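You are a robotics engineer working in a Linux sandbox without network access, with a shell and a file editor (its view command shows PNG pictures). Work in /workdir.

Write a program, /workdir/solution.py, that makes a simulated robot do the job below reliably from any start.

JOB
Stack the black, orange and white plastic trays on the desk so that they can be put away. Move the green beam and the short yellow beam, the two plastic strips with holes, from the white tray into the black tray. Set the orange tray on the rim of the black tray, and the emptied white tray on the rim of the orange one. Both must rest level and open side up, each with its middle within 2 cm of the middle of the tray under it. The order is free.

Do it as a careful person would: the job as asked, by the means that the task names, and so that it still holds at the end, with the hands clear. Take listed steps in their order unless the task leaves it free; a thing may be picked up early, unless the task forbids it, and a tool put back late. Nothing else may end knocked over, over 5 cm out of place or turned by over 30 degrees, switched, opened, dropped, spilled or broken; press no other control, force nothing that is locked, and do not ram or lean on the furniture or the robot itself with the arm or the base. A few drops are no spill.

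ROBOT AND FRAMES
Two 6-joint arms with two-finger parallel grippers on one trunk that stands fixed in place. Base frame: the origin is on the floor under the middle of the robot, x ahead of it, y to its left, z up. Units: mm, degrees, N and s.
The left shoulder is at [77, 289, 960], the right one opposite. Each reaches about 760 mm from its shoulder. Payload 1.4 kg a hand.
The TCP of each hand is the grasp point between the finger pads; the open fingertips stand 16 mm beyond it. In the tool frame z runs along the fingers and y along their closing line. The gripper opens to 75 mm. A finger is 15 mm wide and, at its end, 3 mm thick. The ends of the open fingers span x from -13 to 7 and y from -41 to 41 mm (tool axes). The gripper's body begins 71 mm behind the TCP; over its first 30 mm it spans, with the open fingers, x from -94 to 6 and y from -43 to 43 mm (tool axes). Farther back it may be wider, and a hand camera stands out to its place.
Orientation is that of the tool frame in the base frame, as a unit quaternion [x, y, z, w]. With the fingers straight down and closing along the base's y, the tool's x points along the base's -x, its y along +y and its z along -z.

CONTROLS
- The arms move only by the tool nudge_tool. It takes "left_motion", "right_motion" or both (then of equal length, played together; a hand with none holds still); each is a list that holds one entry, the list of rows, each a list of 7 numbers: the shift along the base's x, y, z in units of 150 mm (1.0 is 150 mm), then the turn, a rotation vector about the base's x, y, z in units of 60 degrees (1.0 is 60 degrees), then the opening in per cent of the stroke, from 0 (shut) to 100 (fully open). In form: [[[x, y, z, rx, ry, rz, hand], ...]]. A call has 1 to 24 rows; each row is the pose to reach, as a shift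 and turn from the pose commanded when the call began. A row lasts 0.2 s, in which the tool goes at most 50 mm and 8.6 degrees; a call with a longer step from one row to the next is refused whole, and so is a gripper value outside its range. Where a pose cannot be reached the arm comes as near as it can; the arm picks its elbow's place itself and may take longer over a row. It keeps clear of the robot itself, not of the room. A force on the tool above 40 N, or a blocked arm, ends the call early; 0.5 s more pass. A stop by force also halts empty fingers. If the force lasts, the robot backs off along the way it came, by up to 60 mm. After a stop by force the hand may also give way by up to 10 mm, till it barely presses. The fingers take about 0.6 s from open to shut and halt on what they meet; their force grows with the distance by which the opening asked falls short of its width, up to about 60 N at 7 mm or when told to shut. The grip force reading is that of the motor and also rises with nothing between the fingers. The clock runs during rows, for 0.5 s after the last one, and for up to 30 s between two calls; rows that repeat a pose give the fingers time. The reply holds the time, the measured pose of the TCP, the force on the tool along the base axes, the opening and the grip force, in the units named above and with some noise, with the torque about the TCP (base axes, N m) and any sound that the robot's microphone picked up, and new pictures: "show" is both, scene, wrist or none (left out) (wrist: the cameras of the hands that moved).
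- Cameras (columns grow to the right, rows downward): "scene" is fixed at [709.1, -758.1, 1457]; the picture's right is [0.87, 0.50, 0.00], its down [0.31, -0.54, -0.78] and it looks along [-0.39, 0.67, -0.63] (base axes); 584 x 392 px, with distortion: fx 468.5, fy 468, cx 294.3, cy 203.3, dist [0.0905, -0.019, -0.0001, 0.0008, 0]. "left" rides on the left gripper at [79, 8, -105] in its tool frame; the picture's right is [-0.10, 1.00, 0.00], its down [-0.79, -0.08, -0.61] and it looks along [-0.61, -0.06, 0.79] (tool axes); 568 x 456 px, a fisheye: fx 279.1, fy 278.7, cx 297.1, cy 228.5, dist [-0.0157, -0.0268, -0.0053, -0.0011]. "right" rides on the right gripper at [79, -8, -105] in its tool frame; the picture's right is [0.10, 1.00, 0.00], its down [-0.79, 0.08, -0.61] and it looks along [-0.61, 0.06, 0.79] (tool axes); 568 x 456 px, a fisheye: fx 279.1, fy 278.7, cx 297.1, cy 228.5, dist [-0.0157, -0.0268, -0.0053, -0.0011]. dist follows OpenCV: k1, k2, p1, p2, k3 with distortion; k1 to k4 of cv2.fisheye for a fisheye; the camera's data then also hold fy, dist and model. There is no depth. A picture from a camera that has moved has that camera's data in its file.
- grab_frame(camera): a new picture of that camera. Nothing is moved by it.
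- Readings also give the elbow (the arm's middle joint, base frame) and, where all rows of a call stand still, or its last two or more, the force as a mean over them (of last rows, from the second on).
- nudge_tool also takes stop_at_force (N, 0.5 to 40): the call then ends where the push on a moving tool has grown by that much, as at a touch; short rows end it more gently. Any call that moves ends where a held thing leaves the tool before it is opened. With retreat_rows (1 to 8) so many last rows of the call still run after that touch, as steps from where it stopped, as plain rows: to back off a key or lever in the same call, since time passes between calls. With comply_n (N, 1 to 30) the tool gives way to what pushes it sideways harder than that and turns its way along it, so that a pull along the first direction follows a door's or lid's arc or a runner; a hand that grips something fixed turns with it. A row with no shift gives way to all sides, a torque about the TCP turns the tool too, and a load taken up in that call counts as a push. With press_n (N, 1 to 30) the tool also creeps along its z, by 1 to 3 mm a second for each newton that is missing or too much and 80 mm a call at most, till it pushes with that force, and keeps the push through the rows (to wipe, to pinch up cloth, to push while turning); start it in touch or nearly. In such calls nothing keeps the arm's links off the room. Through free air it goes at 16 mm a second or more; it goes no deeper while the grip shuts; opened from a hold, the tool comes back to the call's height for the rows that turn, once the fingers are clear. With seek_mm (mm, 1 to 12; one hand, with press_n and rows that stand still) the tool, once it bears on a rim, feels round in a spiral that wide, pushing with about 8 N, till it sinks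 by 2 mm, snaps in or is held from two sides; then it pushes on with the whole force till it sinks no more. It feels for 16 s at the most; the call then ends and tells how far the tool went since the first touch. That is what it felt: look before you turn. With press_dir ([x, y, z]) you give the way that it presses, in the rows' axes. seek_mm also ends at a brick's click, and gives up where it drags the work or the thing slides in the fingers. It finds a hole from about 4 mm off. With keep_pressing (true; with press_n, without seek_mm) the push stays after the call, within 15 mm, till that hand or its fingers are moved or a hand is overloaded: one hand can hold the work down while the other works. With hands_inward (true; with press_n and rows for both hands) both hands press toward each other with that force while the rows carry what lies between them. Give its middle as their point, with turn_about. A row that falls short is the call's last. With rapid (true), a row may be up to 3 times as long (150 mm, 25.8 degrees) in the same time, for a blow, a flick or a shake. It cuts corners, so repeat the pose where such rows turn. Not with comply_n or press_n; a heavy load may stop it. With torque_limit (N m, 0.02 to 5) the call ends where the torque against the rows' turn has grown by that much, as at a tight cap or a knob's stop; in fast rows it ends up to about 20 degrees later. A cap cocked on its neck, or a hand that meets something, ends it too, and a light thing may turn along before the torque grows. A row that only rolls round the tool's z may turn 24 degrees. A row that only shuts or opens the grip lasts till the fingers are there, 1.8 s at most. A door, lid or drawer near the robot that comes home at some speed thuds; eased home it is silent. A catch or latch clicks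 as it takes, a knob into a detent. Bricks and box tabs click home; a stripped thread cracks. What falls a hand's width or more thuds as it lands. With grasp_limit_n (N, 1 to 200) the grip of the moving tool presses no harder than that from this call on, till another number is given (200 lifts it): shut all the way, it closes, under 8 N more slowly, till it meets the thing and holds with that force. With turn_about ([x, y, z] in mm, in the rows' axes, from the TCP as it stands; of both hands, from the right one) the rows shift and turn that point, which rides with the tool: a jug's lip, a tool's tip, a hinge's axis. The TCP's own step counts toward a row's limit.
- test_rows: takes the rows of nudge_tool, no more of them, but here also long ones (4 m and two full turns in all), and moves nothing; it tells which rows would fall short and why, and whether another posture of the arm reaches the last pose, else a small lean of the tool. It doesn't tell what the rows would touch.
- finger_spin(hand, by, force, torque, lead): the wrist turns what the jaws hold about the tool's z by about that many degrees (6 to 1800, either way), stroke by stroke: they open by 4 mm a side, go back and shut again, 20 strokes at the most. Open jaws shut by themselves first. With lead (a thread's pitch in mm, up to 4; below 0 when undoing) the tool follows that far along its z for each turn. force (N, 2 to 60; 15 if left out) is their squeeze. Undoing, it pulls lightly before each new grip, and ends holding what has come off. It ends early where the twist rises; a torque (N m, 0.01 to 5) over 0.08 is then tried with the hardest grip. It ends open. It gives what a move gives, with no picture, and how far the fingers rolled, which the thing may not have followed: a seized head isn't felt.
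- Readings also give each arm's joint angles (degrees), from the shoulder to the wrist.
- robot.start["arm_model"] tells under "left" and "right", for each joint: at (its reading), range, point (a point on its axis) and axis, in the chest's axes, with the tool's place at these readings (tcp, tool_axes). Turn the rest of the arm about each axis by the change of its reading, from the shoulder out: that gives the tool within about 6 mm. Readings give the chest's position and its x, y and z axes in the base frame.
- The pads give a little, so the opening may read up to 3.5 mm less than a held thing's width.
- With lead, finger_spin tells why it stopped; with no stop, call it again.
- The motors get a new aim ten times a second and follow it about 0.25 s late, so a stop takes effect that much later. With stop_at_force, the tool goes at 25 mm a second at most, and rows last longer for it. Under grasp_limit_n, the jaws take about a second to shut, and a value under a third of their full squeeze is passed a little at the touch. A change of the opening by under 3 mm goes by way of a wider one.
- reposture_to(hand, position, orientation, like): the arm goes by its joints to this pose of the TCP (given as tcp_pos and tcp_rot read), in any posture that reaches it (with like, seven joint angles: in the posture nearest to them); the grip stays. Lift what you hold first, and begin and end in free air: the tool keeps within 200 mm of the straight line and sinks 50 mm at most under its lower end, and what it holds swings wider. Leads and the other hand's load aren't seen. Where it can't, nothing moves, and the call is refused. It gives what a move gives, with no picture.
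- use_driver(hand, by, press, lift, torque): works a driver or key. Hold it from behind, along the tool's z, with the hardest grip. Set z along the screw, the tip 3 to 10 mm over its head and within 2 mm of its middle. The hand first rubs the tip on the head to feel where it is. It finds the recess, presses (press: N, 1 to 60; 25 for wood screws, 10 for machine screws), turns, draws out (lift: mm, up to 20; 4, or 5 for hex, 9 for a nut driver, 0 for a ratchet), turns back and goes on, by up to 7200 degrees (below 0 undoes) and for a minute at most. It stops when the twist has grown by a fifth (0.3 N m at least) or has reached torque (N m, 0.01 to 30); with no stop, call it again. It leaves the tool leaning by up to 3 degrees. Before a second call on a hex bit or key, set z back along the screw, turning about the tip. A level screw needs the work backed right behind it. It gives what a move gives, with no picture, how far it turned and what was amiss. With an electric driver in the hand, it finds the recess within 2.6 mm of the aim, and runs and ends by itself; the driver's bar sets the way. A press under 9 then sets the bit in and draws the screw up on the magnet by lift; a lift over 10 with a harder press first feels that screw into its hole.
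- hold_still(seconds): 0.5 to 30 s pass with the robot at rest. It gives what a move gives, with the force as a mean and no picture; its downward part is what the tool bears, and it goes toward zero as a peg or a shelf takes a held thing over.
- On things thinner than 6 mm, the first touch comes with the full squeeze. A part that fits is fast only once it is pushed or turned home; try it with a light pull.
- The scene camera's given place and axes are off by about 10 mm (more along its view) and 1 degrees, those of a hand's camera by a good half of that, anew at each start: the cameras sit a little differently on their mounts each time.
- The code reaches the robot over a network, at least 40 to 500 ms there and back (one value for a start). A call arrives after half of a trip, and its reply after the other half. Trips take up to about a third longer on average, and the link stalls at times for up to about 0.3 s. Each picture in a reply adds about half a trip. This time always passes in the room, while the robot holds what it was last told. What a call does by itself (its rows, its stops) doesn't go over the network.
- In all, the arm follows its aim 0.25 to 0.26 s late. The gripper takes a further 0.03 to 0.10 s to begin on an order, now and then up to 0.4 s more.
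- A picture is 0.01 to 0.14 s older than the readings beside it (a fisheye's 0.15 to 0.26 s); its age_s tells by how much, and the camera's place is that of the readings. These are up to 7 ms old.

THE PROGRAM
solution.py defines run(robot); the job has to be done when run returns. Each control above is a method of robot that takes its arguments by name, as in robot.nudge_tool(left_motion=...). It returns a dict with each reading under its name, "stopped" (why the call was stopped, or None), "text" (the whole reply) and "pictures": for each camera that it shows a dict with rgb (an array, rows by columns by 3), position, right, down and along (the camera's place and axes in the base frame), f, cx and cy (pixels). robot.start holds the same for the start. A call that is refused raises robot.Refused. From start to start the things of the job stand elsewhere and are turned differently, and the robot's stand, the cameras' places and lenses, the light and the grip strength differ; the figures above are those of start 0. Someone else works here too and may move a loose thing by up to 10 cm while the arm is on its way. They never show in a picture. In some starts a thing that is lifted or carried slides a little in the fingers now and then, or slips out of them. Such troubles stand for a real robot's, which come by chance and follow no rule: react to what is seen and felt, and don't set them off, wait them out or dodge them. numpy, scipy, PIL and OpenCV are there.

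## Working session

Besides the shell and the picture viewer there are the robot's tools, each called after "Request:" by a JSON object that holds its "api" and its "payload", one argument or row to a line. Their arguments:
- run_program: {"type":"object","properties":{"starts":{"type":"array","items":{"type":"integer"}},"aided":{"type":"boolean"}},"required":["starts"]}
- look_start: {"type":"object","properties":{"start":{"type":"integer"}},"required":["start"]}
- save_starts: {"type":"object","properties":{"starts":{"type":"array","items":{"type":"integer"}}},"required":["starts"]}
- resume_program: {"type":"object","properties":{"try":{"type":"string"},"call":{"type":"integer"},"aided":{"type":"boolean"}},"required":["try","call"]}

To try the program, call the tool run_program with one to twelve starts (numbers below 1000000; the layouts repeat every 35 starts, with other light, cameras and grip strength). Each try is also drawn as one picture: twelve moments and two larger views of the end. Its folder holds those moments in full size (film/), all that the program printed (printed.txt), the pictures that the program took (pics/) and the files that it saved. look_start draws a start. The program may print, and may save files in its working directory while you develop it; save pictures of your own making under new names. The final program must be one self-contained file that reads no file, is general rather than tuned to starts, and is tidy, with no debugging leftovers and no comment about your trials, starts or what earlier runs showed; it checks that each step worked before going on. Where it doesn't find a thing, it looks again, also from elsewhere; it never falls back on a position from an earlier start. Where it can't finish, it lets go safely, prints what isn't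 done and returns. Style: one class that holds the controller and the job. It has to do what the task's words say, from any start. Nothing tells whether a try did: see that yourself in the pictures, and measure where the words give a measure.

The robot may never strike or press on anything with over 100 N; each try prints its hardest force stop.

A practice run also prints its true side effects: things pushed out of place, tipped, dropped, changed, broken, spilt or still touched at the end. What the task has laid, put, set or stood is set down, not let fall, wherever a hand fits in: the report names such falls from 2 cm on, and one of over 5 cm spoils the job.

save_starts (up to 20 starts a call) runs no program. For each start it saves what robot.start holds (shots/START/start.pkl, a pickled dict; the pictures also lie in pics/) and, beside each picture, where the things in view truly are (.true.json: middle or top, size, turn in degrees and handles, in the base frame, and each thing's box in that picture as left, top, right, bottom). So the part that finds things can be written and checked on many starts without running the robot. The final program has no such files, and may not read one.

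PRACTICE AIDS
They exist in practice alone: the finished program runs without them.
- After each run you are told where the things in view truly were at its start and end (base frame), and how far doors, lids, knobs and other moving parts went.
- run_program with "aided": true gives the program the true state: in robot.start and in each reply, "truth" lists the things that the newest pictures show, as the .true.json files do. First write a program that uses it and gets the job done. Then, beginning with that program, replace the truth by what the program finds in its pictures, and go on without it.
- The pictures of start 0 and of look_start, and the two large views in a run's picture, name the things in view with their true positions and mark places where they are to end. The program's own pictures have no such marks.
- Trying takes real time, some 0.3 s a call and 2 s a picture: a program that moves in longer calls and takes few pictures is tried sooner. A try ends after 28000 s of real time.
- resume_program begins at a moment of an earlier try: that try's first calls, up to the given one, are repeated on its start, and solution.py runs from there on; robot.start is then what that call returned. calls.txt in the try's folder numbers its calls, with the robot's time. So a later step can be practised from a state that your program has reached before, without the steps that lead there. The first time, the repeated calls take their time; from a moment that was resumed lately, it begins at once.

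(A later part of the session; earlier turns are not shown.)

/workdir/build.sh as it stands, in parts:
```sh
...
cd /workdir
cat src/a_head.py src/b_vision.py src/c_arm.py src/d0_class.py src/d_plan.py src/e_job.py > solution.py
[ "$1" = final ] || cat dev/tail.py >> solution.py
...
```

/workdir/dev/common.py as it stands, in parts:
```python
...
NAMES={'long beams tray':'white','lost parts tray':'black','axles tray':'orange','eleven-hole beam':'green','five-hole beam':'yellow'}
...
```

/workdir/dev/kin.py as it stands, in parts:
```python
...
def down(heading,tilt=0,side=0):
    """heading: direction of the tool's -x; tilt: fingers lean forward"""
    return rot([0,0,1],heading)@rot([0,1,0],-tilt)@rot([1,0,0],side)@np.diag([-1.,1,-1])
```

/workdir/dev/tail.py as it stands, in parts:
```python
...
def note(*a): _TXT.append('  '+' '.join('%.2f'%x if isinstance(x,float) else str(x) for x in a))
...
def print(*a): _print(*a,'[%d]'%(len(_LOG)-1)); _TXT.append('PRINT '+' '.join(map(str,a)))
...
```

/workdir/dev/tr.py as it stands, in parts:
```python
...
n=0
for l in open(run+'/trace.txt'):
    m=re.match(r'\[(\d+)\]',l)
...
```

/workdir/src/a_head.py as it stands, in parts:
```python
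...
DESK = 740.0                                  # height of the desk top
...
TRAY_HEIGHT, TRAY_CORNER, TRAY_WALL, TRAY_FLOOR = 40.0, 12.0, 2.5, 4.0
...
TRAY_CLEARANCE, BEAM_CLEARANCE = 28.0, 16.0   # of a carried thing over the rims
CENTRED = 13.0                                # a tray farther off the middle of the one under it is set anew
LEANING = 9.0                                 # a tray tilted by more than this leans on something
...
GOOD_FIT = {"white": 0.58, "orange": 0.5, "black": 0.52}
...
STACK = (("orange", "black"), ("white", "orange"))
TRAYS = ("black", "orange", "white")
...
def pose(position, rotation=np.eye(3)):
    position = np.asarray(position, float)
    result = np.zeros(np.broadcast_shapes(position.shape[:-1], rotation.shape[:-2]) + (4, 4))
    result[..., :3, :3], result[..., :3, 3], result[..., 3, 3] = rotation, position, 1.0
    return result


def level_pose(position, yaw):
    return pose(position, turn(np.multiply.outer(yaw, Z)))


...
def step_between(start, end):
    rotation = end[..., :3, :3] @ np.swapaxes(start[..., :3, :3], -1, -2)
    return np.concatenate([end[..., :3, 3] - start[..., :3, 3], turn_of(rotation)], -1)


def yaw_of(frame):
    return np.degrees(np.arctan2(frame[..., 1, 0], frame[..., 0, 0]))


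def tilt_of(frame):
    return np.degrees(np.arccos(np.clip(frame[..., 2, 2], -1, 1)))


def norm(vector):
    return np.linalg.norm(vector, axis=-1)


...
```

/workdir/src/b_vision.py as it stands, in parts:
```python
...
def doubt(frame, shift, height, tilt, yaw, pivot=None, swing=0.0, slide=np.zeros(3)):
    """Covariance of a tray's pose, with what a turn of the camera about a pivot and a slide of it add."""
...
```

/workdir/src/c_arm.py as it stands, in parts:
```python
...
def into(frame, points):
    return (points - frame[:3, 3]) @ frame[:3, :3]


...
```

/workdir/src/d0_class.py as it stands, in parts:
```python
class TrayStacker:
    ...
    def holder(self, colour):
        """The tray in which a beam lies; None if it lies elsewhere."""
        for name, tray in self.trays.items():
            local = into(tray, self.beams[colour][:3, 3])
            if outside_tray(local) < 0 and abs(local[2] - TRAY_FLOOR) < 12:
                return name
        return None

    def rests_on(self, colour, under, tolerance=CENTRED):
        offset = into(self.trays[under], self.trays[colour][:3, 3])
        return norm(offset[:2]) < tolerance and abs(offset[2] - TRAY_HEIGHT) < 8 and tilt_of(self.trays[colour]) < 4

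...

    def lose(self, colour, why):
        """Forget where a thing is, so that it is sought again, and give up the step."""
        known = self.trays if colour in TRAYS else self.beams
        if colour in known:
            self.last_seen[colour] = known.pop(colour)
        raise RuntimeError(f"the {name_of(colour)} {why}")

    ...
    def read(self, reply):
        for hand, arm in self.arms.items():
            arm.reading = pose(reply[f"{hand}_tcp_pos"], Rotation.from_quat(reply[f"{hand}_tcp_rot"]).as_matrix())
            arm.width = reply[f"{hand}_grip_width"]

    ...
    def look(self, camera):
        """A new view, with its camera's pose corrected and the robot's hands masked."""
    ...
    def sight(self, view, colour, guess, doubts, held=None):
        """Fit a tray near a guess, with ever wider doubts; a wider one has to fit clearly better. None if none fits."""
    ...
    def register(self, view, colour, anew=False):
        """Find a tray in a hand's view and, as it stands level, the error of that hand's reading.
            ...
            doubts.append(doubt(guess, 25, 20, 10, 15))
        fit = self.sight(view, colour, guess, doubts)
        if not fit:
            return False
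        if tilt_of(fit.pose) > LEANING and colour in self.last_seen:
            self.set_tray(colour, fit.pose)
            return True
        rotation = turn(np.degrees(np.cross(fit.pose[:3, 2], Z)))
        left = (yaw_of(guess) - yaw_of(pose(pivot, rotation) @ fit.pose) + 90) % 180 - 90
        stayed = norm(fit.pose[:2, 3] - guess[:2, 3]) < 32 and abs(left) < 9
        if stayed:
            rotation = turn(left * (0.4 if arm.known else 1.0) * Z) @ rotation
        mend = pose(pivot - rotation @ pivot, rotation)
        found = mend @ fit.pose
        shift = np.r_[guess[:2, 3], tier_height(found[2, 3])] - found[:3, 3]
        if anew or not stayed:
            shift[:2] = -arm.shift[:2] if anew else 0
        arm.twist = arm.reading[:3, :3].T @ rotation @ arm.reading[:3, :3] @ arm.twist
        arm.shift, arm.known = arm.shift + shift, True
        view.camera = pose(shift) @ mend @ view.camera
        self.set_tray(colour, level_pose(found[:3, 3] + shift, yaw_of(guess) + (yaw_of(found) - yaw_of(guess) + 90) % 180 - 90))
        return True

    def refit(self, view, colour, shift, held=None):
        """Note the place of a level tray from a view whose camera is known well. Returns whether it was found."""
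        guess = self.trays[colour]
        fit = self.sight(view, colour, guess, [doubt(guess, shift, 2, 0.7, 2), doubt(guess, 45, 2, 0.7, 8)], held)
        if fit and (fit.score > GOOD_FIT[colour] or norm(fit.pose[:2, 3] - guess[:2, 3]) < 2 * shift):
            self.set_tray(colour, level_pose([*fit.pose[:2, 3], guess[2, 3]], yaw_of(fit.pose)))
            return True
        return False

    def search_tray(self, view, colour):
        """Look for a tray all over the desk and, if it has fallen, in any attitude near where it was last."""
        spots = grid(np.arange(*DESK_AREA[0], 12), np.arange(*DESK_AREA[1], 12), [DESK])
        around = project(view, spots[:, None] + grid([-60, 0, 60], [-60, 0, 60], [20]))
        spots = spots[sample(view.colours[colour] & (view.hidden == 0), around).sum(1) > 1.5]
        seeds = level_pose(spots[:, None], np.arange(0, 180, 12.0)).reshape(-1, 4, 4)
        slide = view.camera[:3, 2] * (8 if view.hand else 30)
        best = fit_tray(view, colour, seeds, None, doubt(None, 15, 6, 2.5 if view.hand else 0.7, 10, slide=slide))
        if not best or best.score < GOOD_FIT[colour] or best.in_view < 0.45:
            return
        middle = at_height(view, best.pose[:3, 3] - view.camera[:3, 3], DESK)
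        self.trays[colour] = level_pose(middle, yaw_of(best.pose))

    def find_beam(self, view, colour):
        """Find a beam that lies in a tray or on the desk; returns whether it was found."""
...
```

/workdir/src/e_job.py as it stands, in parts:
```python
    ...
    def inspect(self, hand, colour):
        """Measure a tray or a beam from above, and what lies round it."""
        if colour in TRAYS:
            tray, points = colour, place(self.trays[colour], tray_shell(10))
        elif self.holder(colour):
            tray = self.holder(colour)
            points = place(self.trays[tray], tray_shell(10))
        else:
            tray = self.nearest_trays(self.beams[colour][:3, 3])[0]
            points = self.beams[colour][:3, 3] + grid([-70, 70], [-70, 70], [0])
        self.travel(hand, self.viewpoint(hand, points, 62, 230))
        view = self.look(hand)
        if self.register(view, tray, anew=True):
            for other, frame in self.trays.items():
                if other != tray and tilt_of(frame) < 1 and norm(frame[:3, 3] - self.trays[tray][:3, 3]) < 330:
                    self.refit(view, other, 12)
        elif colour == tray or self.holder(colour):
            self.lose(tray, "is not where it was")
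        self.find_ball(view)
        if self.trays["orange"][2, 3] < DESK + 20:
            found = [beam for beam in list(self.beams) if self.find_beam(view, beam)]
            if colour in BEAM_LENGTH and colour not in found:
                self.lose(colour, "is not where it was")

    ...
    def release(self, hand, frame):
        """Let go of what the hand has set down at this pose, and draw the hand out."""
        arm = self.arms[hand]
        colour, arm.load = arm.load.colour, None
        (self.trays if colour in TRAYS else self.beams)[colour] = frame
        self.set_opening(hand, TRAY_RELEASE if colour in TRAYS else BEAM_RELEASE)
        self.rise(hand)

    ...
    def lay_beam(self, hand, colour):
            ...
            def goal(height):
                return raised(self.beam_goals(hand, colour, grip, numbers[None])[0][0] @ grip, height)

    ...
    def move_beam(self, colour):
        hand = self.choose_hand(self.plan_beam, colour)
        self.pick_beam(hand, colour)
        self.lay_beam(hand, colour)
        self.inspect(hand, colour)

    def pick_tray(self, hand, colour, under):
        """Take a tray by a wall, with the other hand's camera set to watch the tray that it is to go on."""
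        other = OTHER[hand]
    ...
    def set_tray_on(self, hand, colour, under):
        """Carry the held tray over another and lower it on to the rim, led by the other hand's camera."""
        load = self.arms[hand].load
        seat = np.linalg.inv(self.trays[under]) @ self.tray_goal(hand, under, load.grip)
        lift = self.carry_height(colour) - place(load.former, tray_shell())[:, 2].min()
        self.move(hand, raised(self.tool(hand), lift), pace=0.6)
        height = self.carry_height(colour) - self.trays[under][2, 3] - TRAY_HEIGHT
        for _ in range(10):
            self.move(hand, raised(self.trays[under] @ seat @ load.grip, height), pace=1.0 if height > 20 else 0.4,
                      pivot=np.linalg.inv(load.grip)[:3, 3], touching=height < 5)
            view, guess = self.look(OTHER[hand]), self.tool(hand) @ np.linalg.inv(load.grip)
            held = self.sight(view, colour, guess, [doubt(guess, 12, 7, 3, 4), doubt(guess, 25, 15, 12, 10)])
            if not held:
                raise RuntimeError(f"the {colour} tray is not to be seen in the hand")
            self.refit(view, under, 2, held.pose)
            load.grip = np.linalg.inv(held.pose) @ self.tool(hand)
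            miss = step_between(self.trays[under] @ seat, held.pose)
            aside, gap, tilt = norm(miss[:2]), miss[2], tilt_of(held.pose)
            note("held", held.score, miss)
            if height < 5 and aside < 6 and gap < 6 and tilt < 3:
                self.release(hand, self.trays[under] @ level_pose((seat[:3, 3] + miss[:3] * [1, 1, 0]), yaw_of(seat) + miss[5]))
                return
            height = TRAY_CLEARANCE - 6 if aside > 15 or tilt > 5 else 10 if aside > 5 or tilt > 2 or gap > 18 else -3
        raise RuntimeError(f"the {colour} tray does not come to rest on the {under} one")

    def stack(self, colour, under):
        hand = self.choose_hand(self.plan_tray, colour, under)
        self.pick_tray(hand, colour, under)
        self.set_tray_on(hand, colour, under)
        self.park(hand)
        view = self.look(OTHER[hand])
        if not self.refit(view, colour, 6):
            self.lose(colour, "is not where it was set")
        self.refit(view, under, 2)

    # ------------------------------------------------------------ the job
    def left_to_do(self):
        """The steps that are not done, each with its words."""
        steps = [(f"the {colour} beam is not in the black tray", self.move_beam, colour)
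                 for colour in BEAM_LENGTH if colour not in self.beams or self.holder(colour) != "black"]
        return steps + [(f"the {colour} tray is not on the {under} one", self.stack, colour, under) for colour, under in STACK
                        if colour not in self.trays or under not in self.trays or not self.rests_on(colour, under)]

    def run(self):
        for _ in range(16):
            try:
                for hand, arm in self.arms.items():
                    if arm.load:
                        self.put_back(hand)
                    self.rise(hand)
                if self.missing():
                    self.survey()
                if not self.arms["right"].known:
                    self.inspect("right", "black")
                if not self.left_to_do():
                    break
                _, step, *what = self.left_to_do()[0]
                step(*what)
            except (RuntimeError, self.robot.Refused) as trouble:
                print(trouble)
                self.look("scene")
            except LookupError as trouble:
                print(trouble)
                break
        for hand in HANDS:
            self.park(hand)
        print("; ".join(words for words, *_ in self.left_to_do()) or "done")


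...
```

```bash
cd /workdir && python3 - <<'E'
def sub(p,a,b):
    s=open(p).read(); assert s.count(a)==1,(p,a,s.count(a)); open(p,'w').write(s.replace(a,b))
def between(p,a,b,new):
    s=open(p).read(); i=s.index(a); j=s.index(b,i); open(p,'w').write(s[:i]+new+s[j:])
D='src/d0_class.py'; J='src/e_job.py'; P='src/d_plan.py'; A='src/a_head.py'
sub(A,"CENTRED = 13.0                                # a tray farther off the middle of the one under it is set anew",
      "CENTRED, ALLOWED = 11.0, 19.0                 # offsets of stacked trays: wanted, and borne once a third is on top")
between(D,'    def rests_on(','    def lose(','''    def pile(self, colour):
        """A tray and those over and under it, from the top down."""
        near = [name for name, tray in self.trays.items() if norm(tray[:2, 3] - self.trays[colour][:2, 3]) < 110]
        return sorted(near, key=lambda name: -self.trays[name][2, 3])

    def covered(self, colour):
        return self.trays[self.pile(colour)[0]][2, 3] > self.trays[colour][2, 3] + 8

    def rests_on(self, colour, under):
        if colour not in self.trays or under not in self.trays:
            return False
        offset = into(self.trays[under], self.trays[colour][:3, 3])
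        return (norm(offset[:2]) < (ALLOWED if self.covered(colour) else CENTRED)
                and abs(offset[2] - TRAY_HEIGHT) < 8 and tilt_of(self.trays[colour]) < 4)

    def set_tray(self, colour, tray, alone=False):
        """Note a tray's pose; the beams in it go along, and the rest of its pile unless it has moved alone."""
        change = tray @ np.linalg.inv(self.trays[colour])
        names = [colour] if alone or tilt_of(change) > 0.1 or abs(change[2, 3]) > 1 else self.pile(colour)
        for beam in self.beams:
            if self.holder(beam) in names:
                self.beams[beam] = change @ self.beams[beam]
        for name in names:
            self.trays[name] = change @ self.trays[name]

''')
sub(D,'''        self.set_tray(colour, level_pose(found[:3, 3] + shift, yaw_of(guess) + (yaw_of(found) - yaw_of(guess) + 90) % 180 - 90))
''','''        self.set_tray(colour, level_pose(found[:3, 3] + shift, yaw_near(found, guess)), alone=not stayed)
''')
sub(D,"left = (yaw_of(guess) - yaw_of(pose(pivot, rotation) @ fit.pose) + 90) % 180 - 90","left = yaw_of(guess) - yaw_near(pose(pivot, rotation) @ fit.pose, guess)")
sub(A,'''def tilt_of(''','''def yaw_near(frame, other):
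    """The yaw of a thing that looks the same from both ends: the one nearer to another frame's."""
    return yaw_of(other) + (yaw_of(frame) - yaw_of(other) + 90) % 180 - 90


def tilt_of(''')
between(D,'    def refit(','    def search_tray(','''    def refit(self, view, colour, shift, held=None):
        """The pose of a level tray in a view whose camera is known well; None if it is not seen there."""
        guess = self.trays[colour]
        fit = self.sight(view, colour, guess, [doubt(guess, shift, 1.5, 0.7, 2), doubt(guess, 45, 1.5, 0.7, 8)], held)
        if fit and (fit.score > GOOD_FIT[colour] or norm(fit.pose[:2, 3] - guess[:2, 3]) < 3 * shift):
            return level_pose([*fit.pose[:2, 3], guess[2, 3]], yaw_near(fit.pose, guess))
        return None

    def follow(self, view, colour, held=None):
        """Note it if a watched tray has shifted."""
        tray = self.refit(view, colour, 3, held)
        if tray is not None and norm(tray[:3, 3] - self.trays[colour][:3, 3]) > 4:
            self.set_tray(colour, tray, alone=True)

''')
sub(J,'''                if other != tray and tilt_of(frame) < 1 and norm(frame[:3, 3] - self.trays[tray][:3, 3]) < 330:
                    self.refit(view, other, 12)
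''','''                if 110 < norm(frame[:2, 3] - self.trays[tray][:2, 3]) < 330 and tilt_of(frame) < 1 and not self.covered(other):
                    frame = self.refit(view, other, 12)
                    if frame is not None:
                        self.set_tray(other, frame)
''')
sub(J,'''        if self.trays["orange"][2, 3] < DESK + 20:''','''        if not self.covered("black"):''')
sub(J,"self.refit(view, under, 2, held.pose)","self.follow(view, under, held.pose)")
sub(J,'''            miss = step_between(self.trays[under] @ seat, held.pose)
''','''            goal = self.trays[under] @ seat
            miss = step_between(goal, held.pose)
''')
sub(J,'''                self.release(hand, self.trays[under] @ level_pose((seat[:3, 3] + miss[:3] * [1, 1, 0]), yaw_of(seat) + miss[5]))
''','''                self.release(hand, level_pose([*held.pose[:2, 3], goal[2, 3]], yaw_of(held.pose)))
''')
sub(J,"aside < 6 and gap < 6 and tilt < 3","aside < 6.5 and gap < 6 and tilt < 3")
sub(J,'''        if not self.refit(view, colour, 6):
            self.lose(colour, "is not where it was set")
        self.refit(view, under, 2)
''','''        tray = self.refit(view, colour, 6)
        if tray is None:
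            self.lose(colour, "is not where it was set")
        self.set_tray(colour, tray, alone=True)
        self.follow(view, under)
        note("seat", into(self.trays[under], tray[:3, 3]) @ self.trays[under][:3, :3].T)
''')
sub(J,'''        self.lay_beam(hand, colour)
        self.inspect(hand, colour)
''','''        self.lay_beam(hand, colour)
        view = self.look(hand)
        if not (self.register(view, "black") and self.find_beam(view, colour)):
            self.inspect(hand, colour)
''')
sub(J,'''for colour, under in STACK
                        if colour not in self.trays or under not in self.trays or not self.rests_on(colour, under)]''','''
                        for colour, under in STACK if not self.rests_on(colour, under)]''')
sub(J,'''                step(*what)
''','''                if self.covered(what[0] if what[0] in TRAYS else "black"):
                    break
                step(*what)
''')
E
cat > dev/sum.py <<'E'
"""sum.py NNN: outcome of each start of a run, from the logged truth"""
import sys,glob,pickle,re,numpy as np
from common import NAMES
for run in sorted(glob.glob(f'/workdir/runs/{sys.argv[1]}_*'),key=lambda r:int(r.split('start')[1])):
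    txt=open(run+'/trace.txt').read()
    seats=re.findall(r'seat (\[.*?\])',txt); n=len(re.findall(r'  held',txt))
    print(run.split('/')[-1],'seats',*[re.sub(r' +',' ',s) for s in seats],'held looks',n,'plans',*[ '%.0f'%float(x) for x in re.findall(r'plan .* ([\d.]+)\n',txt) if float(x)<30],txt.strip().split('\n')[-1])
E
./build.sh
```

```text
1256 solution.py
```

Request:
{"api": "run_program", "payload": {
  "starts": [4,6,7,8,9,10,12,19],
  "aided": true
}}

```text
start 4: the program ran to its end; ended at 312 s after 120 calls; force stops 0; side effects: none; picture: runs/009_start4/film.png
truly, at the start (base frame, mm): eleven-hole beam middle [550.0, -230.0, 749.0], turned -90.0 degrees; lost parts tray top [475.0, 22.0, 743.0], turned -84.0 degrees; five-hole beam middle [505.0, -230.0, 749.0], turned -90.0 degrees; axles tray middle [592.0, 348.0, 760.0], turned -90.0 degrees; lost parts tray middle [475.0, 22.0, 760.0], turned -84.0 degrees; long beams tray middle [530.0, -230.0, 760.0], turned -90.0 degrees; main keyboard first control key middle [437.0, -519.0, 757.0], slid to -0.0 (shut 0.0, open 4.0); main keyboard first system key middle [443.0, -542.0, 757.0], slid to -0.0 (shut 0.0, open 4.0); main keyboard first shift key middle [458.0, -523.0, 757.0], slid to -0.0 (shut 0.0, open 4.0); main keyboard first alt key middle [450.0, -565.0, 757.0], slid to -0.0 (shut 0.0, open 4.0); main keyboard caps lock key middle [475.0, -513.0, 757.0], slid to -0.0 (shut 0.0, open 4.0); main keyboard letter z key middle [466.0, -553.0, 757.0], slid to -0.0 (shut 0.0, open 4.0); main keyboard letter a key middle [482.0, -539.0, 757.0], slid to -0.0 (shut 0.0, open 4.0); main keyboard tab key middle [492.0, -506.0, 757.0], slid to -0.0 (shut 0.0, open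 4.0); main keyboard letter x key middle [471.0, -571.0, 757.0], slid to -0.0 (shut 0.0, open 4.0); main keyboard letter s key middle [487.0, -557.0, 757.0], slid to -0.0 (shut 0.0, open 4.0)
truly, at the end (base frame, mm): eleven-hole beam middle [455.0, 3.0, 749.0], turned -100.0 degrees; five-hole beam middle [499.0, -23.0, 749.0], turned 141.0 degrees; axles tray middle [475.0, 20.0, 800.0], turned -140.0 degrees; lost parts tray middle [475.0, 22.0, 760.0], turned -83.0 degrees; long beams tray middle [478.0, 22.0, 840.0], turned -63.0 degrees; main keyboard first control key middle [437.0, -519.0, 757.0], slid to -0.0 (shut 0.0, open 4.0); main keyboard first shift key middle [458.0, -523.0, 757.0], slid to -0.0 (shut 0.0, open 4.0); main keyboard caps lock key middle [475.0, -513.0, 757.0], slid to -0.0 (shut 0.0, open 4.0); main keyboard first system key middle [443.0, -542.0, 757.0], slid to -0.0 (shut 0.0, open 4.0); main keyboard tab key middle [492.0, -506.0, 757.0], slid to -0.0 (shut 0.0, open 4.0); main keyboard grave key middle [509.0, -496.0, 757.0], slid to -0.0 (shut 0.0, open 4.0); red ball middle [570.0, -418.0, 766.0], turned -90.0 degrees; main keyboard letter a key middle [482.0, -539.0, 757.0], slid to -0.0 (shut 0.0, open 4.0); main keyboard letter z key middle [466.0, -553.0, 757.0], slid to -0.0 (shut 0.0, open 4.0); main keyboard letter q key middle [499.0, -529.0, 757.0], slid to -0.0 (shut 0.0, open 4.0); main keyboard first alt key middle [450.0, -565.0, 757.0], slid to -0.0 (shut 0.0, open 4.0)
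truly, parts that move: main keyboard first control key slides from 0 (shut) to 4 (open) mm: -0 at the start, -0 to -0 on the way, -0 at the end; main keyboard first system key slides from 0 (shut) to 4 (open) mm: -0 at the start, -0 to -0 on the way, -0 at the end; main keyboard first shift key slides from 0 (shut) to 4 (open) mm: -0 at the start, -0 to -0 on the way, -0 at the end; main keyboard first alt key slides from 0 (shut) to 4 (open) mm: -0 at the start, -0 to -0 on the way, -0 at the end; main keyboard caps lock key slides from 0 (shut) to 4 (open) mm: -0 at the start, -0 to -0 on the way, -0 at the end; main keyboard letter z key slides from 0 (shut) to 4 (open) mm: -0 at the start, -0 to -0 on the way, -0 at the end; main keyboard letter a key slides from 0 (shut) to 4 (open) mm: -0 at the start, -0 to -0 on the way, -0 at the end; main keyboard tab key slides from 0 (shut) to 4 (open) mm: -0 at the start, -0 to -0 on the way, -0 at the end
the black tray is not where it was [15]
the black tray is not where it was [33]
done [120]

start 6: the program ran to its end; ended at 189 s after 82 calls; force stops 0; side effects: none; picture: runs/009_start6/film.png
truly, at the start (base frame, mm): eleven-hole beam middle [550.0, -230.0, 749.0], turned -90.0 degrees; lost parts tray top [576.0, 15.0, 743.0], turned 167.0 degrees; five-hole beam middle [505.0, -230.0, 749.0], turned -90.0 degrees; axles tray middle [594.0, 226.0, 760.0], turned -90.0 degrees; lost parts tray middle [576.0, 15.0, 760.0], turned 167.0 degrees; long beams tray middle [530.0, -230.0, 760.0], turned -90.0 degrees; main keyboard first control key middle [437.0, -519.0, 757.0], slid to -0.0 (shut 0.0, open 4.0); main keyboard first system key middle [443.0, -542.0, 757.0], slid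 to -0.0 (shut 0.0, open 4.0); main keyboard first alt key middle [450.0, -565.0, 757.0], slid to -0.0 (shut 0.0, open 4.0); main keyboard first shift key middle [458.0, -523.0, 757.0], slid to -0.0 (shut 0.0, open 4.0); main keyboard letter z key middle [466.0, -553.0, 757.0], slid to -0.0 (shut 0.0, open 4.0); main keyboard letter x key middle [471.0, -571.0, 757.0], slid to -0.0 (shut 0.0, open 4.0); main keyboard caps lock key middle [475.0, -513.0, 757.0], slid to -0.0 (shut 0.0, open 4.0); main keyboard letter a key middle [482.0, -539.0, 757.0], slid to -0.0 (shut 0.0, open 4.0); main keyboard letter c key middle [477.0, -590.0, 757.0], slid to -0.0 (shut 0.0, open 4.0); main keyboard letter s key middle [487.0, -557.0, 757.0], slid to -0.0 (shut 0.0, open 4.0)
truly, at the end (base frame, mm): eleven-hole beam middle [536.0, 24.0, 749.0], turned -141.0 degrees; lost parts tray top [576.0, 15.0, 743.0], turned 167.0 degrees; axles tray middle [579.0, 17.0, 800.0], turned -82.0 degrees; lost parts tray middle [576.0, 15.0, 760.0], turned 167.0 degrees; long beams tray middle [583.0, 15.0, 840.0], turned -3.0 degrees; main keyboard first control key middle [437.0, -519.0, 757.0], slid to -0.0 (shut 0.0, open 4.0); main keyboard first shift key middle [458.0, -523.0, 757.0], slid to -0.0 (shut 0.0, open 4.0); main keyboard caps lock key middle [475.0, -513.0, 757.0], slid to -0.0 (shut 0.0, open 4.0); main keyboard first system key middle [443.0, -542.0, 757.0], slid to -0.0 (shut 0.0, open 4.0); main keyboard tab key middle [492.0, -506.0, 757.0], slid to -0.0 (shut 0.0, open 4.0); main keyboard grave key middle [509.0, -496.0, 757.0], slid to -0.0 (shut 0.0, open 4.0); red ball middle [570.0, -418.0, 766.0], turned -90.0 degrees; main keyboard letter a key middle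 [482.0, -539.0, 757.0], slid to -0.0 (shut 0.0, open 4.0); main keyboard letter z key middle [466.0, -553.0, 757.0], slid to -0.0 (shut 0.0, open 4.0); main keyboard escape key middle [535.0, -489.0, 757.0], slid to -0.0 (shut 0.0, open 4.0); main keyboard letter q key middle [499.0, -529.0, 757.0], slid to -0.0 (shut 0.0, open 4.0)
truly, parts that move: main keyboard first control key slides from 0 (shut) to 4 (open) mm: -0 at the start, -0 to -0 on the way, -0 at the end; main keyboard first system key slides from 0 (shut) to 4 (open) mm: -0 at the start, -0 to -0 on the way, -0 at the end; main keyboard first alt key slides from 0 (shut) to 4 (open) mm: -0 at the start, -0 to -0 on the way, -0 at the end; main keyboard first shift key slides from 0 (shut) to 4 (open) mm: -0 at the start, -0 to -0 on the way, -0 at the end; main keyboard letter z key slides from 0 (shut) to 4 (open) mm: -0 at the start, -0 to -0 on the way, -0 at the end; main keyboard letter x key slides from 0 (shut) to 4 (open) mm: -0 at the start, -0 to -0 on the way, -0 at the end; main keyboard caps lock key slides from 0 (shut) to 4 (open) mm: -0 at the start, -0 to -0 on the way, -0 at the end; main keyboard letter a key slides from 0 (shut) to 4 (open) mm: -0 at the start, -0 to -0 on the way, -0 at the end
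the yellow beam is not where it was [39]
done [82]

start 7: the program ran to its end; ended at 238 s after 120 calls; force stops 0; side effects: none; picture: runs/009_start7/film.png
truly, at the start (base frame, mm): eleven-hole beam middle [600.0, -280.0, 749.0], turned -90.0 degrees; lost parts tray top [649.0, -38.0, 743.0], turned 35.0 degrees; five-hole beam middle [555.0, -280.0, 749.0], turned -90.0 degrees; axles tray middle [647.0, 295.0, 760.0], turned -90.0 degrees; lost parts tray middle [649.0, -38.0, 760.0], turned 35.0 degrees; long beams tray middle [580.0, -280.0, 760.0], turned -90.0 degrees; main keyboard first control key middle [487.0, -569.0, 757.0], slid to -0.0 (shut 0.0, open 4.0); main keyboard first system key middle [493.0, -592.0, 757.0], slid to -0.0 (shut 0.0, open 4.0); main keyboard first shift key middle [508.0, -573.0, 757.0], slid to -0.0 (shut 0.0, open 4.0); main keyboard first alt key middle [500.0, -615.0, 757.0], slid to -0.0 (shut 0.0, open 4.0); main keyboard caps lock key middle [525.0, -564.0, 757.0], slid to -0.0 (shut 0.0, open 4.0); main keyboard letter z key middle [516.0, -603.0, 757.0], slid to -0.0 (shut 0.0, open 4.0); main keyboard letter a key middle [532.0, -589.0, 757.0], slid to -0.0 (shut 0.0, open 4.0); main keyboard tab key middle [542.0, -556.0, 757.0], slid to -0.0 (shut 0.0, open 4.0); main keyboard letter x key middle [521.0, -621.0, 757.0], slid to -0.0 (shut 0.0, open 4.0); main keyboard letter s key middle [537.0, -607.0, 757.0], slid to -0.0 (shut 0.0, open 4.0)
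truly, at the end (base frame, mm): eleven-hole beam middle [626.0, -39.0, 749.0], turned -169.0 degrees; lost parts tray top [649.0, -38.0, 743.0], turned 35.0 degrees; axles tray middle [649.0, -41.0, 800.0], turned -79.0 degrees; lost parts tray middle [649.0, -38.0, 760.0], turned 35.0 degrees; long beams tray middle [650.0, -39.0, 840.0], turned -123.0 degrees; main keyboard first control key middle [487.0, -569.0, 757.0], slid to -0.0 (shut 0.0, open 4.0); main keyboard first shift key middle [508.0, -573.0, 757.0], slid to -0.0 (shut 0.0, open 4.0); main keyboard caps lock key middle [525.0, -564.0, 757.0], slid to -0.0 (shut 0.0, open 4.0); main keyboard first system key middle [493.0, -592.0, 757.0], slid to -0.0 (shut 0.0, open 4.0); main keyboard tab key middle [542.0, -556.0, 757.0], slid to -0.0 (shut 0.0, open 4.0); main keyboard grave key middle [559.0, -546.0, 757.0], slid to -0.0 (shut 0.0, open 4.0); red ball middle [620.0, -468.0, 766.0], turned -90.0 degrees; main keyboard letter a key middle [532.0, -589.0, 757.0], slid to -0.0 (shut 0.0, open 4.0); main keyboard letter z key middle [516.0, -603.0, 757.0], slid to -0.0 (shut 0.0, open 4.0); main keyboard first alt key middle [500.0, -615.0, 757.0], slid to -0.0 (shut 0.0, open 4.0); main keyboard letter q key middle [549.0, -579.0, 757.0], slid to -0.0 (shut 0.0, open 4.0)
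truly, parts that move: main keyboard first control key slides from 0 (shut) to 4 (open) mm: -0 at the start, -0 to -0 on the way, -0 at the end; main keyboard first system key slides from 0 (shut) to 4 (open) mm: -0 at the start, -0 to -0 on the way, -0 at the end; main keyboard first shift key slides from 0 (shut) to 4 (open) mm: -0 at the start, -0 to -0 on the way, -0 at the end; main keyboard first alt key slides from 0 (shut) to 4 (open) mm: -0 at the start, -0 to -0 on the way, -0 at the end; main keyboard caps lock key slides from 0 (shut) to 4 (open) mm: -0 at the start, -0 to -0 on the way, -0 at the end; main keyboard letter z key slides from 0 (shut) to 4 (open) mm: -0 at the start, -0 to -0 on the way, -0 at the end; main keyboard letter a key slides from 0 (shut) to 4 (open) mm: -0 at the start, -0 to -0 on the way, -0 at the end; main keyboard tab key slides from 0 (shut) to 4 (open) mm: -0 at the start, -0 to -0 on the way, -0 at the end
a thing has been moved [48]
the fingers have missed the white tray [87]
done [120]

start 8: the program ran to its end; ended at 189 s after 83 calls; force stops 0; side effects: none; picture: runs/009_start8/film.png
truly, at the start (base frame, mm): eleven-hole beam middle [550.0, -180.0, 749.0], turned -90.0 degrees; lost parts tray top [554.0, 44.0, 743.0], turned 142.0 degrees; five-hole beam middle [505.0, -180.0, 749.0], turned -90.0 degrees; axles tray middle [477.0, 269.0, 760.0], turned -90.0 degrees; lost parts tray middle [554.0, 44.0, 760.0], turned 142.0 degrees; long beams tray middle [530.0, -180.0, 760.0], turned -90.0 degrees; main keyboard first control key middle [437.0, -469.0, 757.0], slid to -0.0 (shut 0.0, open 4.0); main keyboard first system key middle [443.0, -492.0, 757.0], slid to -0.0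 (shut 0.0, open 4.0); main keyboard first alt key middle [450.0, -515.0, 757.0], slid to -0.0 (shut 0.0, open 4.0); main keyboard first shift key middle [458.0, -473.0, 757.0], slid to -0.0 (shut 0.0, open 4.0); main keyboard letter z key middle [466.0, -503.0, 757.0], slid to -0.0 (shut 0.0, open 4.0); main keyboard caps lock key middle [475.0, -463.0, 757.0], slid to -0.0 (shut 0.0, open 4.0); main keyboard letter x key middle [471.0, -521.0, 757.0], slid to -0.0 (shut 0.0, open 4.0); main keyboard letter a key middle [482.0, -489.0, 757.0], slid to -0.0 (shut 0.0, open 4.0); main keyboard letter c key middle [477.0, -540.0, 757.0], slid to -0.0 (shut 0.0, open 4.0); main keyboard letter s key middle [487.0, -507.0, 757.0], slid to -0.0 (shut 0.0, open 4.0)
truly, at the end (base frame, mm): eleven-hole beam middle [525.0, 64.0, 749.0], turned -168.0 degrees; axles tray middle [557.0, 43.0, 800.0], turned -132.0 degrees; lost parts tray middle [554.0, 44.0, 760.0], turned 142.0 degrees; long beams tray middle [557.0, 45.0, 840.0], turned -87.0 degrees; main keyboard first control key middle [437.0, -469.0, 757.0], slid to -0.0 (shut 0.0, open 4.0); main keyboard first shift key middle [458.0, -473.0, 757.0], slid to -0.0 (shut 0.0, open 4.0); main keyboard first system key middle [443.0, -492.0, 757.0], slid to -0.0 (shut 0.0, open 4.0); main keyboard caps lock key middle [475.0, -463.0, 757.0], slid to -0.0 (shut 0.0, open 4.0); main keyboard grave key middle [509.0, -446.0, 757.0], slid to -0.0 (shut 0.0, open 4.0); main keyboard first alt key middle [450.0, -515.0, 757.0], slid to -0.0 (shut 0.0, open 4.0); main keyboard letter z key middle [466.0, -503.0, 757.0], slid to -0.0 (shut 0.0, open 4.0); main keyboard letter a key middle [482.0, -489.0, 757.0], slid to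 -0.0 (shut 0.0, open 4.0); main keyboard letter q key middle [499.0, -479.0, 757.0], slid to -0.0 (shut 0.0, open 4.0); main keyboard letter s key middle [487.0, -507.0, 757.0], slid to -0.0 (shut 0.0, open 4.0); main keyboard letter x key middle [471.0, -521.0, 757.0], slid to -0.0 (shut 0.0, open 4.0); main keyboard escape key middle [535.0, -439.0, 757.0], slid to -0.0 (shut 0.0, open 4.0)
truly, parts that move: main keyboard first control key slides from 0 (shut) to 4 (open) mm: -0 at the start, -0 to -0 on the way, -0 at the end; main keyboard first system key slides from 0 (shut) to 4 (open) mm: -0 at the start, -0 to -0 on the way, -0 at the end; main keyboard first alt key slides from 0 (shut) to 4 (open) mm: -0 at the start, -0 to -0 on the way, -0 at the end; main keyboard first shift key slides from 0 (shut) to 4 (open) mm: -0 at the start, -0 to -0 on the way, -0 at the end; main keyboard letter z key slides from 0 (shut) to 4 (open) mm: -0 at the start, -0 to -0 on the way, -0 at the end; main keyboard caps lock key slides from 0 (shut) to 4 (open) mm: -0 at the start, -0 to -0 on the way, -0 at the end; main keyboard letter x key slides from 0 (shut) to 4 (open) mm: -0 at the start, -0 to -0 on the way, -0 at the end; main keyboard letter a key slides from 0 (shut) to 4 (open) mm: -0 at the start, -0 to -0 on the way, -0 at the end
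done [83]

start 9: the program ran to its end; ended at 279 s after 118 calls; force stops 0; side effects: none; picture: runs/009_start9/film.png
truly, at the start (base frame, mm): eleven-hole beam middle [550.0, -280.0, 749.0], turned -90.0 degrees; lost parts tray top [505.0, -30.0, 743.0], turned -85.0 degrees; five-hole beam middle [505.0, -280.0, 749.0], turned -90.0 degrees; axles tray middle [501.0, 277.0, 760.0], turned -90.0 degrees; lost parts tray middle [505.0, -30.0, 760.0], turned -85.0 degrees; long beams tray middle [530.0, -280.0, 760.0], turned -90.0 degrees; main keyboard first control key middle [437.0, -569.0, 757.0], slid to -0.0 (shut 0.0, open 4.0); main keyboard first system key middle [443.0, -592.0, 757.0], slid to -0.0 (shut 0.0, open 4.0); main keyboard first shift key middle [458.0, -573.0, 757.0], slid to -0.0 (shut 0.0, open 4.0); main keyboard first alt key middle [450.0, -615.0, 757.0], slid to -0.0 (shut 0.0, open 4.0); main keyboard letter z key middle [466.0, -603.0, 757.0], slid to -0.0 (shut 0.0, open 4.0); main keyboard caps lock key middle [475.0, -563.0, 757.0], slid to -0.0 (shut 0.0, open 4.0); main keyboard letter x key middle [471.0, -621.0, 757.0], slid to -0.0 (shut 0.0, open 4.0); main keyboard letter a key middle [482.0, -589.0, 757.0], slid to -0.0 (shut 0.0, open 4.0); main keyboard tab key middle [492.0, -556.0, 757.0], slid to -0.0 (shut 0.0, open 4.0); main keyboard letter s key middle [487.0, -607.0, 757.0], slid to -0.0 (shut 0.0, open 4.0)
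truly, at the end (base frame, mm): eleven-hole beam middle [485.0, -48.0, 749.0], turned -80.0 degrees; five-hole beam middle [520.0, -62.0, 749.0], turned 99.0 degrees; axles tray middle [504.0, -30.0, 800.0], turned -165.0 degrees; lost parts tray middle [506.0, -30.0, 760.0], turned -85.0 degrees; long beams tray middle [506.0, -33.0, 840.0], turned -75.0 degrees; main keyboard first control key middle [437.0, -569.0, 757.0], slid to -0.0 (shut 0.0, open 4.0); main keyboard first shift key middle [458.0, -573.0, 757.0], slid to -0.0 (shut 0.0, open 4.0); main keyboard caps lock key middle [475.0, -563.0, 757.0], slid to -0.0 (shut 0.0, open 4.0); red ball middle [570.0, -468.0, 766.0], turned -90.0 degrees; main keyboard tab key middle [492.0, -556.0, 757.0], slid to -0.0 (shut 0.0, open 4.0); main keyboard grave key middle [509.0, -546.0, 757.0], slid to -0.0 (shut 0.0, open 4.0); main keyboard first system key middle [443.0, -592.0, 757.0], slid to -0.0 (shut 0.0, open 4.0); main keyboard escape key middle [535.0, -539.0, 757.0], slid to -0.0 (shut 0.0, open 4.0); main keyboard digit one key middle [514.0, -564.0, 757.0], slid to -0.0 (shut 0.0, open 4.0); main keyboard letter a key middle [482.0, -589.0, 757.0], slid to -0.0 (shut 0.0, open 4.0); main keyboard letter q key middle [499.0, -579.0, 757.0], slid to -0.0 (shut 0.0, open 4.0)
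truly, parts that move: main keyboard first control key slides from 0 (shut) to 4 (open) mm: -0 at the start, -0 to -0 on the way, -0 at the end; main keyboard first system key slides from 0 (shut) to 4 (open) mm: -0 at the start, -0 to -0 on the way, -0 at the end; main keyboard first shift key slides from 0 (shut) to 4 (open) mm: -0 at the start, -0 to -0 on the way, -0 at the end; main keyboard first alt key slides from 0 (shut) to 4 (open) mm: -0 at the start, -0 to -0 on the way, -0 at the end; main keyboard letter z key slides from 0 (shut) to 4 (open) mm: -0 at the start, -0 to -0 on the way, -0 at the end; main keyboard caps lock key slides from 0 (shut) to 4 (open) mm: -0 at the start, -0 to -0 on the way, -0 at the end; main keyboard letter x key slides from 0 (shut) to 4 (open) mm: -0 at the start, -0 to -0 on the way, -0 at the end; main keyboard letter a key slides from 0 (shut) to 4 (open) mm: -0 at the start, -0 to -0 on the way, -0 at the end
the black tray is not where it was [15]
the black tray is not where it was [34]
done [118]

start 10: the program ran to its end; ended at 179 s after 83 calls; force stops 0; side effects: none; picture: runs/009_start10/film.png
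truly, at the start (base frame, mm): eleven-hole beam middle [600.0, -280.0, 749.0], turned -90.0 degrees; lost parts tray top [594.0, -45.0, 743.0], turned 57.0 degrees; five-hole beam middle [555.0, -280.0, 749.0], turned -90.0 degrees; axles tray middle [656.0, 182.0, 760.0], turned -90.0 degrees; lost parts tray middle [594.0, -45.0, 760.0], turned 57.0 degrees; long beams tray middle [580.0, -280.0, 760.0], turned -90.0 degrees; main keyboard first control key middle [487.0, -569.0, 757.0], slid to -0.0 (shut 0.0, open 4.0); main keyboard first system key middle [493.0, -592.0, 757.0], slid to -0.0 (shut 0.0, open 4.0); main keyboard first shift key middle [508.0, -573.0, 757.0], slid to -0.0 (shut 0.0, open 4.0); main keyboard first alt key middle [500.0, -615.0, 757.0], slid to -0.0 (shut 0.0, open 4.0); main keyboard caps lock key middle [525.0, -564.0, 757.0], slid to -0.0 (shut 0.0, open 4.0); main keyboard letter z key middle [516.0, -603.0, 757.0], slid to -0.0 (shut 0.0, open 4.0); main keyboard letter a key middle [532.0, -589.0, 757.0], slid to -0.0 (shut 0.0, open 4.0); main keyboard tab key middle [542.0, -556.0, 757.0], slid to -0.0 (shut 0.0, open 4.0); main keyboard letter x key middle [521.0, -621.0, 757.0], slid to -0.0 (shut 0.0, open 4.0); main keyboard letter s key middle [537.0, -607.0, 757.0], slid to -0.0 (shut 0.0, open 4.0)
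truly, at the end (base frame, mm): eleven-hole beam middle [574.0, -66.0, 749.0], turned -167.0 degrees; lost parts tray top [593.0, -42.0, 743.0], turned 58.0 degrees; axles tray middle [595.0, -44.0, 800.0], turned -70.0 degrees; lost parts tray middle [593.0, -42.0, 760.0], turned 58.0 degrees; long beams tray middle [596.0, -43.0, 840.0], turned -125.0 degrees; main keyboard first control key middle [487.0, -569.0, 757.0], slid to -0.0 (shut 0.0, open 4.0); main keyboard first shift key middle [508.0, -573.0, 757.0], slid to -0.0 (shut 0.0, open 4.0); main keyboard caps lock key middle [525.0, -564.0, 757.0], slid to -0.0 (shut 0.0, open 4.0); main keyboard first system key middle [493.0, -592.0, 757.0], slid to -0.0 (shut 0.0, open 4.0); main keyboard tab key middle [542.0, -556.0, 757.0], slid to -0.0 (shut 0.0, open 4.0); main keyboard grave key middle [559.0, -546.0, 757.0], slid to -0.0 (shut 0.0, open 4.0); red ball middle [620.0, -468.0, 766.0], turned -90.0 degrees; main keyboard letter a key middle [532.0, -589.0, 757.0], slid to -0.0 (shut 0.0, open 4.0); main keyboard letter z key middle [516.0, -603.0, 757.0], slid to -0.0 (shut 0.0, open 4.0); main keyboard first alt key middle [500.0, -615.0, 757.0], slid to -0.0 (shut 0.0, open 4.0); main keyboard letter q key middle [549.0, -579.0, 757.0], slid to -0.0 (shut 0.0, open 4.0)
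truly, parts that move: main keyboard first control key slides from 0 (shut) to 4 (open) mm: -0 at the start, -0 to -0 on the way, -0 at the end; main keyboard first system key slides from 0 (shut) to 4 (open) mm: -0 at the start, -0 to -0 on the way, -0 at the end; main keyboard first shift key slides from 0 (shut) to 4 (open) mm: -0 at the start, -0 to -0 on the way, -0 at the end; main keyboard first alt key slides from 0 (shut) to 4 (open) mm: -0 at the start, -0 to -0 on the way, -0 at the end; main keyboard caps lock key slides from 0 (shut) to 4 (open) mm: -0 at the start, -0 to -0 on the way, -0 at the end; main keyboard letter z key slides from 0 (shut) to 4 (open) mm: -0 at the start, -0 to -0 on the way, -0 at the end; main keyboard letter a key slides from 0 (shut) to 4 (open) mm: -0 at the start, -0 to -0 on the way, -0 at the end; main keyboard tab key slides from 0 (shut) to 4 (open) mm: -0 at the start, -0 to -0 on the way, -0 at the end
done [83]

start 12: the program ran to its end; ended at 201 s after 90 calls; force stops 0; side effects: none; picture: runs/009_start12/film.png
truly, at the start (base frame, mm): eleven-hole beam middle [500.0, -180.0, 749.0], turned -90.0 degrees; lost parts tray top [539.0, 158.0, 743.0], turned 158.0 degrees; five-hole beam middle [455.0, -180.0, 749.0], turned -90.0 degrees; axles tray middle [541.0, 379.0, 760.0], turned -90.0 degrees; lost parts tray middle [539.0, 158.0, 760.0], turned 158.0 degrees; long beams tray middle [480.0, -180.0, 760.0], turned -90.0 degrees; main keyboard first control key middle [387.0, -469.0, 757.0], slid to -0.0 (shut 0.0, open 4.0); main keyboard first system key middle [393.0, -492.0, 757.0], slid to -0.0 (shut 0.0, open 4.0); main keyboard first shift key middle [408.0, -473.0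, 757.0], slid to -0.0 (shut 0.0, open 4.0); main keyboard caps lock key middle [425.0, -463.0, 757.0], slid to -0.0 (shut 0.0, open 4.0); main keyboard first alt key middle [400.0, -515.0, 757.0], slid to -0.0 (shut 0.0, open 4.0); main keyboard letter z key middle [416.0, -503.0, 757.0], slid to -0.0 (shut 0.0, open 4.0); main keyboard letter a key middle [432.0, -489.0, 757.0], slid to -0.0 (shut 0.0, open 4.0); main keyboard tab key middle [442.0, -456.0, 757.0], slid to -0.0 (shut 0.0, open 4.0); main keyboard letter x key middle [421.0, -521.0, 757.0], slid to -0.0 (shut 0.0, open 4.0); main keyboard letter q key middle [449.0, -479.0, 757.0], slid to -0.0 (shut 0.0, open 4.0)
truly, at the end (base frame, mm): eleven-hole beam middle [496.0, 176.0, 749.0], turned -142.0 degrees; lost parts tray top [540.0, 159.0, 743.0], turned 158.0 degrees; axles tray middle [539.0, 157.0, 800.0], turned -112.0 degrees; lost parts tray middle [540.0, 159.0, 760.0], turned 158.0 degrees; long beams tray middle [480.0, -179.0, 760.0], turned -90.0 degrees; red ball middle [520.0, -368.0, 766.0], turned -90.0 degrees; main keyboard escape key middle [485.0, -439.0, 757.0], slid to -0.0 (shut 0.0, open 4.0); main keyboard grave key middle [459.0, -446.0, 757.0], slid to -0.0 (shut 0.0, open 4.0); main keyboard tab key middle [442.0, -456.0, 757.0], slid to -0.0 (shut 0.0, open 4.0); main keyboard caps lock key middle [425.0, -463.0, 757.0], slid to -0.0 (shut 0.0, open 4.0); main keyboard digit one key middle [464.0, -464.0, 757.0], slid to -0.0 (shut 0.0, open 4.0); spare mouse second button middle [746.0, -210.0, 764.0], slid to -0.0 (shut 0.0, open 1.0); main keyboard first control key middle [387.0, -469.0, 757.0], slid to -0.0 (shut 0.0, open 4.0); main keyboard first shift key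 middle [408.0, -473.0, 757.0], slid to -0.0 (shut 0.0, open 4.0); spare mouse middle [757.0, -182.0, 758.0], turned -174.0 degrees; main keyboard letter q key middle [449.0, -479.0, 757.0], slid to -0.0 (shut 0.0, open 4.0)
truly, parts that move: main keyboard first control key slides from 0 (shut) to 4 (open) mm: -0 at the start, -0 to -0 on the way, -0 at the end; main keyboard first system key slides from 0 (shut) to 4 (open) mm: -0 at the start, -0 to -0 on the way, -0 at the end; main keyboard first shift key slides from 0 (shut) to 4 (open) mm: -0 at the start, -0 to -0 on the way, -0 at the end; main keyboard caps lock key slides from 0 (shut) to 4 (open) mm: -0 at the start, -0 to -0 on the way, -0 at the end; main keyboard first alt key slides from 0 (shut) to 4 (open) mm: -0 at the start, -0 to -0 on the way, -0 at the end; main keyboard letter z key slides from 0 (shut) to 4 (open) mm: -0 at the start, -0 to -0 on the way, -0 at the end; main keyboard letter a key slides from 0 (shut) to 4 (open) mm: -0 at the start, -0 to -0 on the way, -0 at the end; main keyboard tab key slides from 0 (shut) to 4 (open) mm: -0 at the start, -0 to -0 on the way, -0 at the end
the right arm did not get there: out of reach [64]
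the left arm did not get there: out of reach [66]
the left arm did not get there: out of reach [68]
the left arm did not get there: out of reach [70]
the left arm did not get there: out of reach [72]
the left arm did not get there: out of reach [74]
the left arm did not get there: out of reach [76]
the left arm did not get there: out of reach [78]
the left arm did not get there: out of reach [80]
the left arm did not get there: out of reach [82]
the left arm did not get there: out of reach [84]
the left arm did not get there: out of reach [86]
the left arm did not get there: out of reach [88]
ter(self,r,*a,**k); return r
  File "solution.py", line 623, in move
    self.play(hand, arm_chain(arm, np.array(aims + aims[-1:]))[0])
    ~~~~~~~~~^^^^^^^^^^^^^^^^^^^^^^^^^^^^^^^^^^^^^^^^^^^^^^^^^^^^^
  File "solution.py", line 596, in play
    raise RuntimeError(f"the {hand} arm did not get there: {reply['stopped'] or 'out of reach'}")
RuntimeError: the left arm did not get there: out of reach

start 19: the program ran to its end; ended at 210 s after 84 calls; force stops 0; side effects: none; picture: runs/009_start19/film.png
truly, at the start (base frame, mm): eleven-hole beam middle [550.0, -180.0, 749.0], turned -90.0 degrees; lost parts tray top [486.0, 14.0, 743.0], turned 168.0 degrees; five-hole beam middle [505.0, -180.0, 749.0], turned -90.0 degrees; axles tray middle [477.0, 405.0, 760.0], turned -90.0 degrees; lost parts tray middle [486.0, 14.0, 760.0], turned 168.0 degrees; long beams tray middle [530.0, -180.0, 760.0], turned -90.0 degrees; main keyboard first control key middle [437.0, -469.0, 757.0], slid to -0.0 (shut 0.0, open 4.0); main keyboard first system key middle [443.0, -492.0, 757.0], slid to -0.0 (shut 0.0, open 4.0); main keyboard first shift key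 middle [458.0, -473.0, 757.0], slid to -0.0 (shut 0.0, open 4.0); main keyboard first alt key middle [450.0, -515.0, 757.0], slid to -0.0 (shut 0.0, open 4.0); main keyboard letter z key middle [466.0, -503.0, 757.0], slid to -0.0 (shut 0.0, open 4.0); main keyboard caps lock key middle [475.0, -463.0, 757.0], slid to -0.0 (shut 0.0, open 4.0); main keyboard letter x key middle [471.0, -521.0, 757.0], slid to -0.0 (shut 0.0, open 4.0); main keyboard letter a key middle [482.0, -489.0, 757.0], slid to -0.0 (shut 0.0, open 4.0); main keyboard tab key middle [492.0, -456.0, 757.0], slid to -0.0 (shut 0.0, open 4.0); main keyboard letter s key middle [487.0, -507.0, 757.0], slid to -0.0 (shut 0.0, open 4.0)
truly, at the end (base frame, mm): five-hole beam middle [439.0, 50.0, 749.0], turned 141.0 degrees; axles tray middle [483.0, 21.0, 800.0], turned -103.0 degrees; lost parts tray middle [485.0, 12.0, 760.0], turned 168.0 degrees; long beams tray middle [486.0, 19.0, 840.0], turned -35.0 degrees; main keyboard first control key middle [437.0, -469.0, 757.0], slid to -0.0 (shut 0.0, open 4.0); main keyboard first shift key middle [458.0, -473.0, 757.0], slid to -0.0 (shut 0.0, open 4.0); main keyboard first system key middle [443.0, -492.0, 757.0], slid to -0.0 (shut 0.0, open 4.0); main keyboard caps lock key middle [475.0, -463.0, 757.0], slid to -0.0 (shut 0.0, open 4.0); main keyboard tab key middle [492.0, -456.0, 757.0], slid to -0.0 (shut 0.0, open 4.0); main keyboard first alt key middle [450.0, -515.0, 757.0], slid to -0.0 (shut 0.0, open 4.0); main keyboard letter z key middle [466.0, -503.0, 757.0], slid to -0.0 (shut 0.0, open 4.0); main keyboard letter a key middle [482.0, -489.0, 757.0], slid to -0.0 (shut 0.0, open 4.0); main keyboard letter q key middle [499.0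, -479.0, 757.0], slid to -0.0 (shut 0.0, open 4.0); main keyboard letter s key middle [487.0, -507.0, 757.0], slid to -0.0 (shut 0.0, open 4.0); main keyboard letter x key middle [471.0, -521.0, 757.0], slid to -0.0 (shut 0.0, open 4.0); main keyboard escape key middle [535.0, -439.0, 757.0], slid to -0.0 (shut 0.0, open 4.0)
truly, parts that move: main keyboard first control key slides from 0 (shut) to 4 (open) mm: -0 at the start, -0 to -0 on the way, -0 at the end; main keyboard first system key slides from 0 (shut) to 4 (open) mm: -0 at the start, -0 to -0 on the way, -0 at the end; main keyboard first shift key slides from 0 (shut) to 4 (open) mm: -0 at the start, -0 to -0 on the way, -0 at the end; main keyboard first alt key slides from 0 (shut) to 4 (open) mm: -0 at the start, -0 to -0 on the way, -0 at the end; main keyboard letter z key slides from 0 (shut) to 4 (open) mm: -0 at the start, -0 to -0 on the way, -0 at the end; main keyboard caps lock key slides from 0 (shut) to 4 (open) mm: -0 at the start, -0 to -0 on the way, -0 at the end; main keyboard letter x key slides from 0 (shut) to 4 (open) mm: -0 at the start, -0 to -0 on the way, -0 at the end; main keyboard letter a key slides from 0 (shut) to 4 (open) mm: -0 at the start, -0 to -0 on the way, -0 at the end
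done [84]
```

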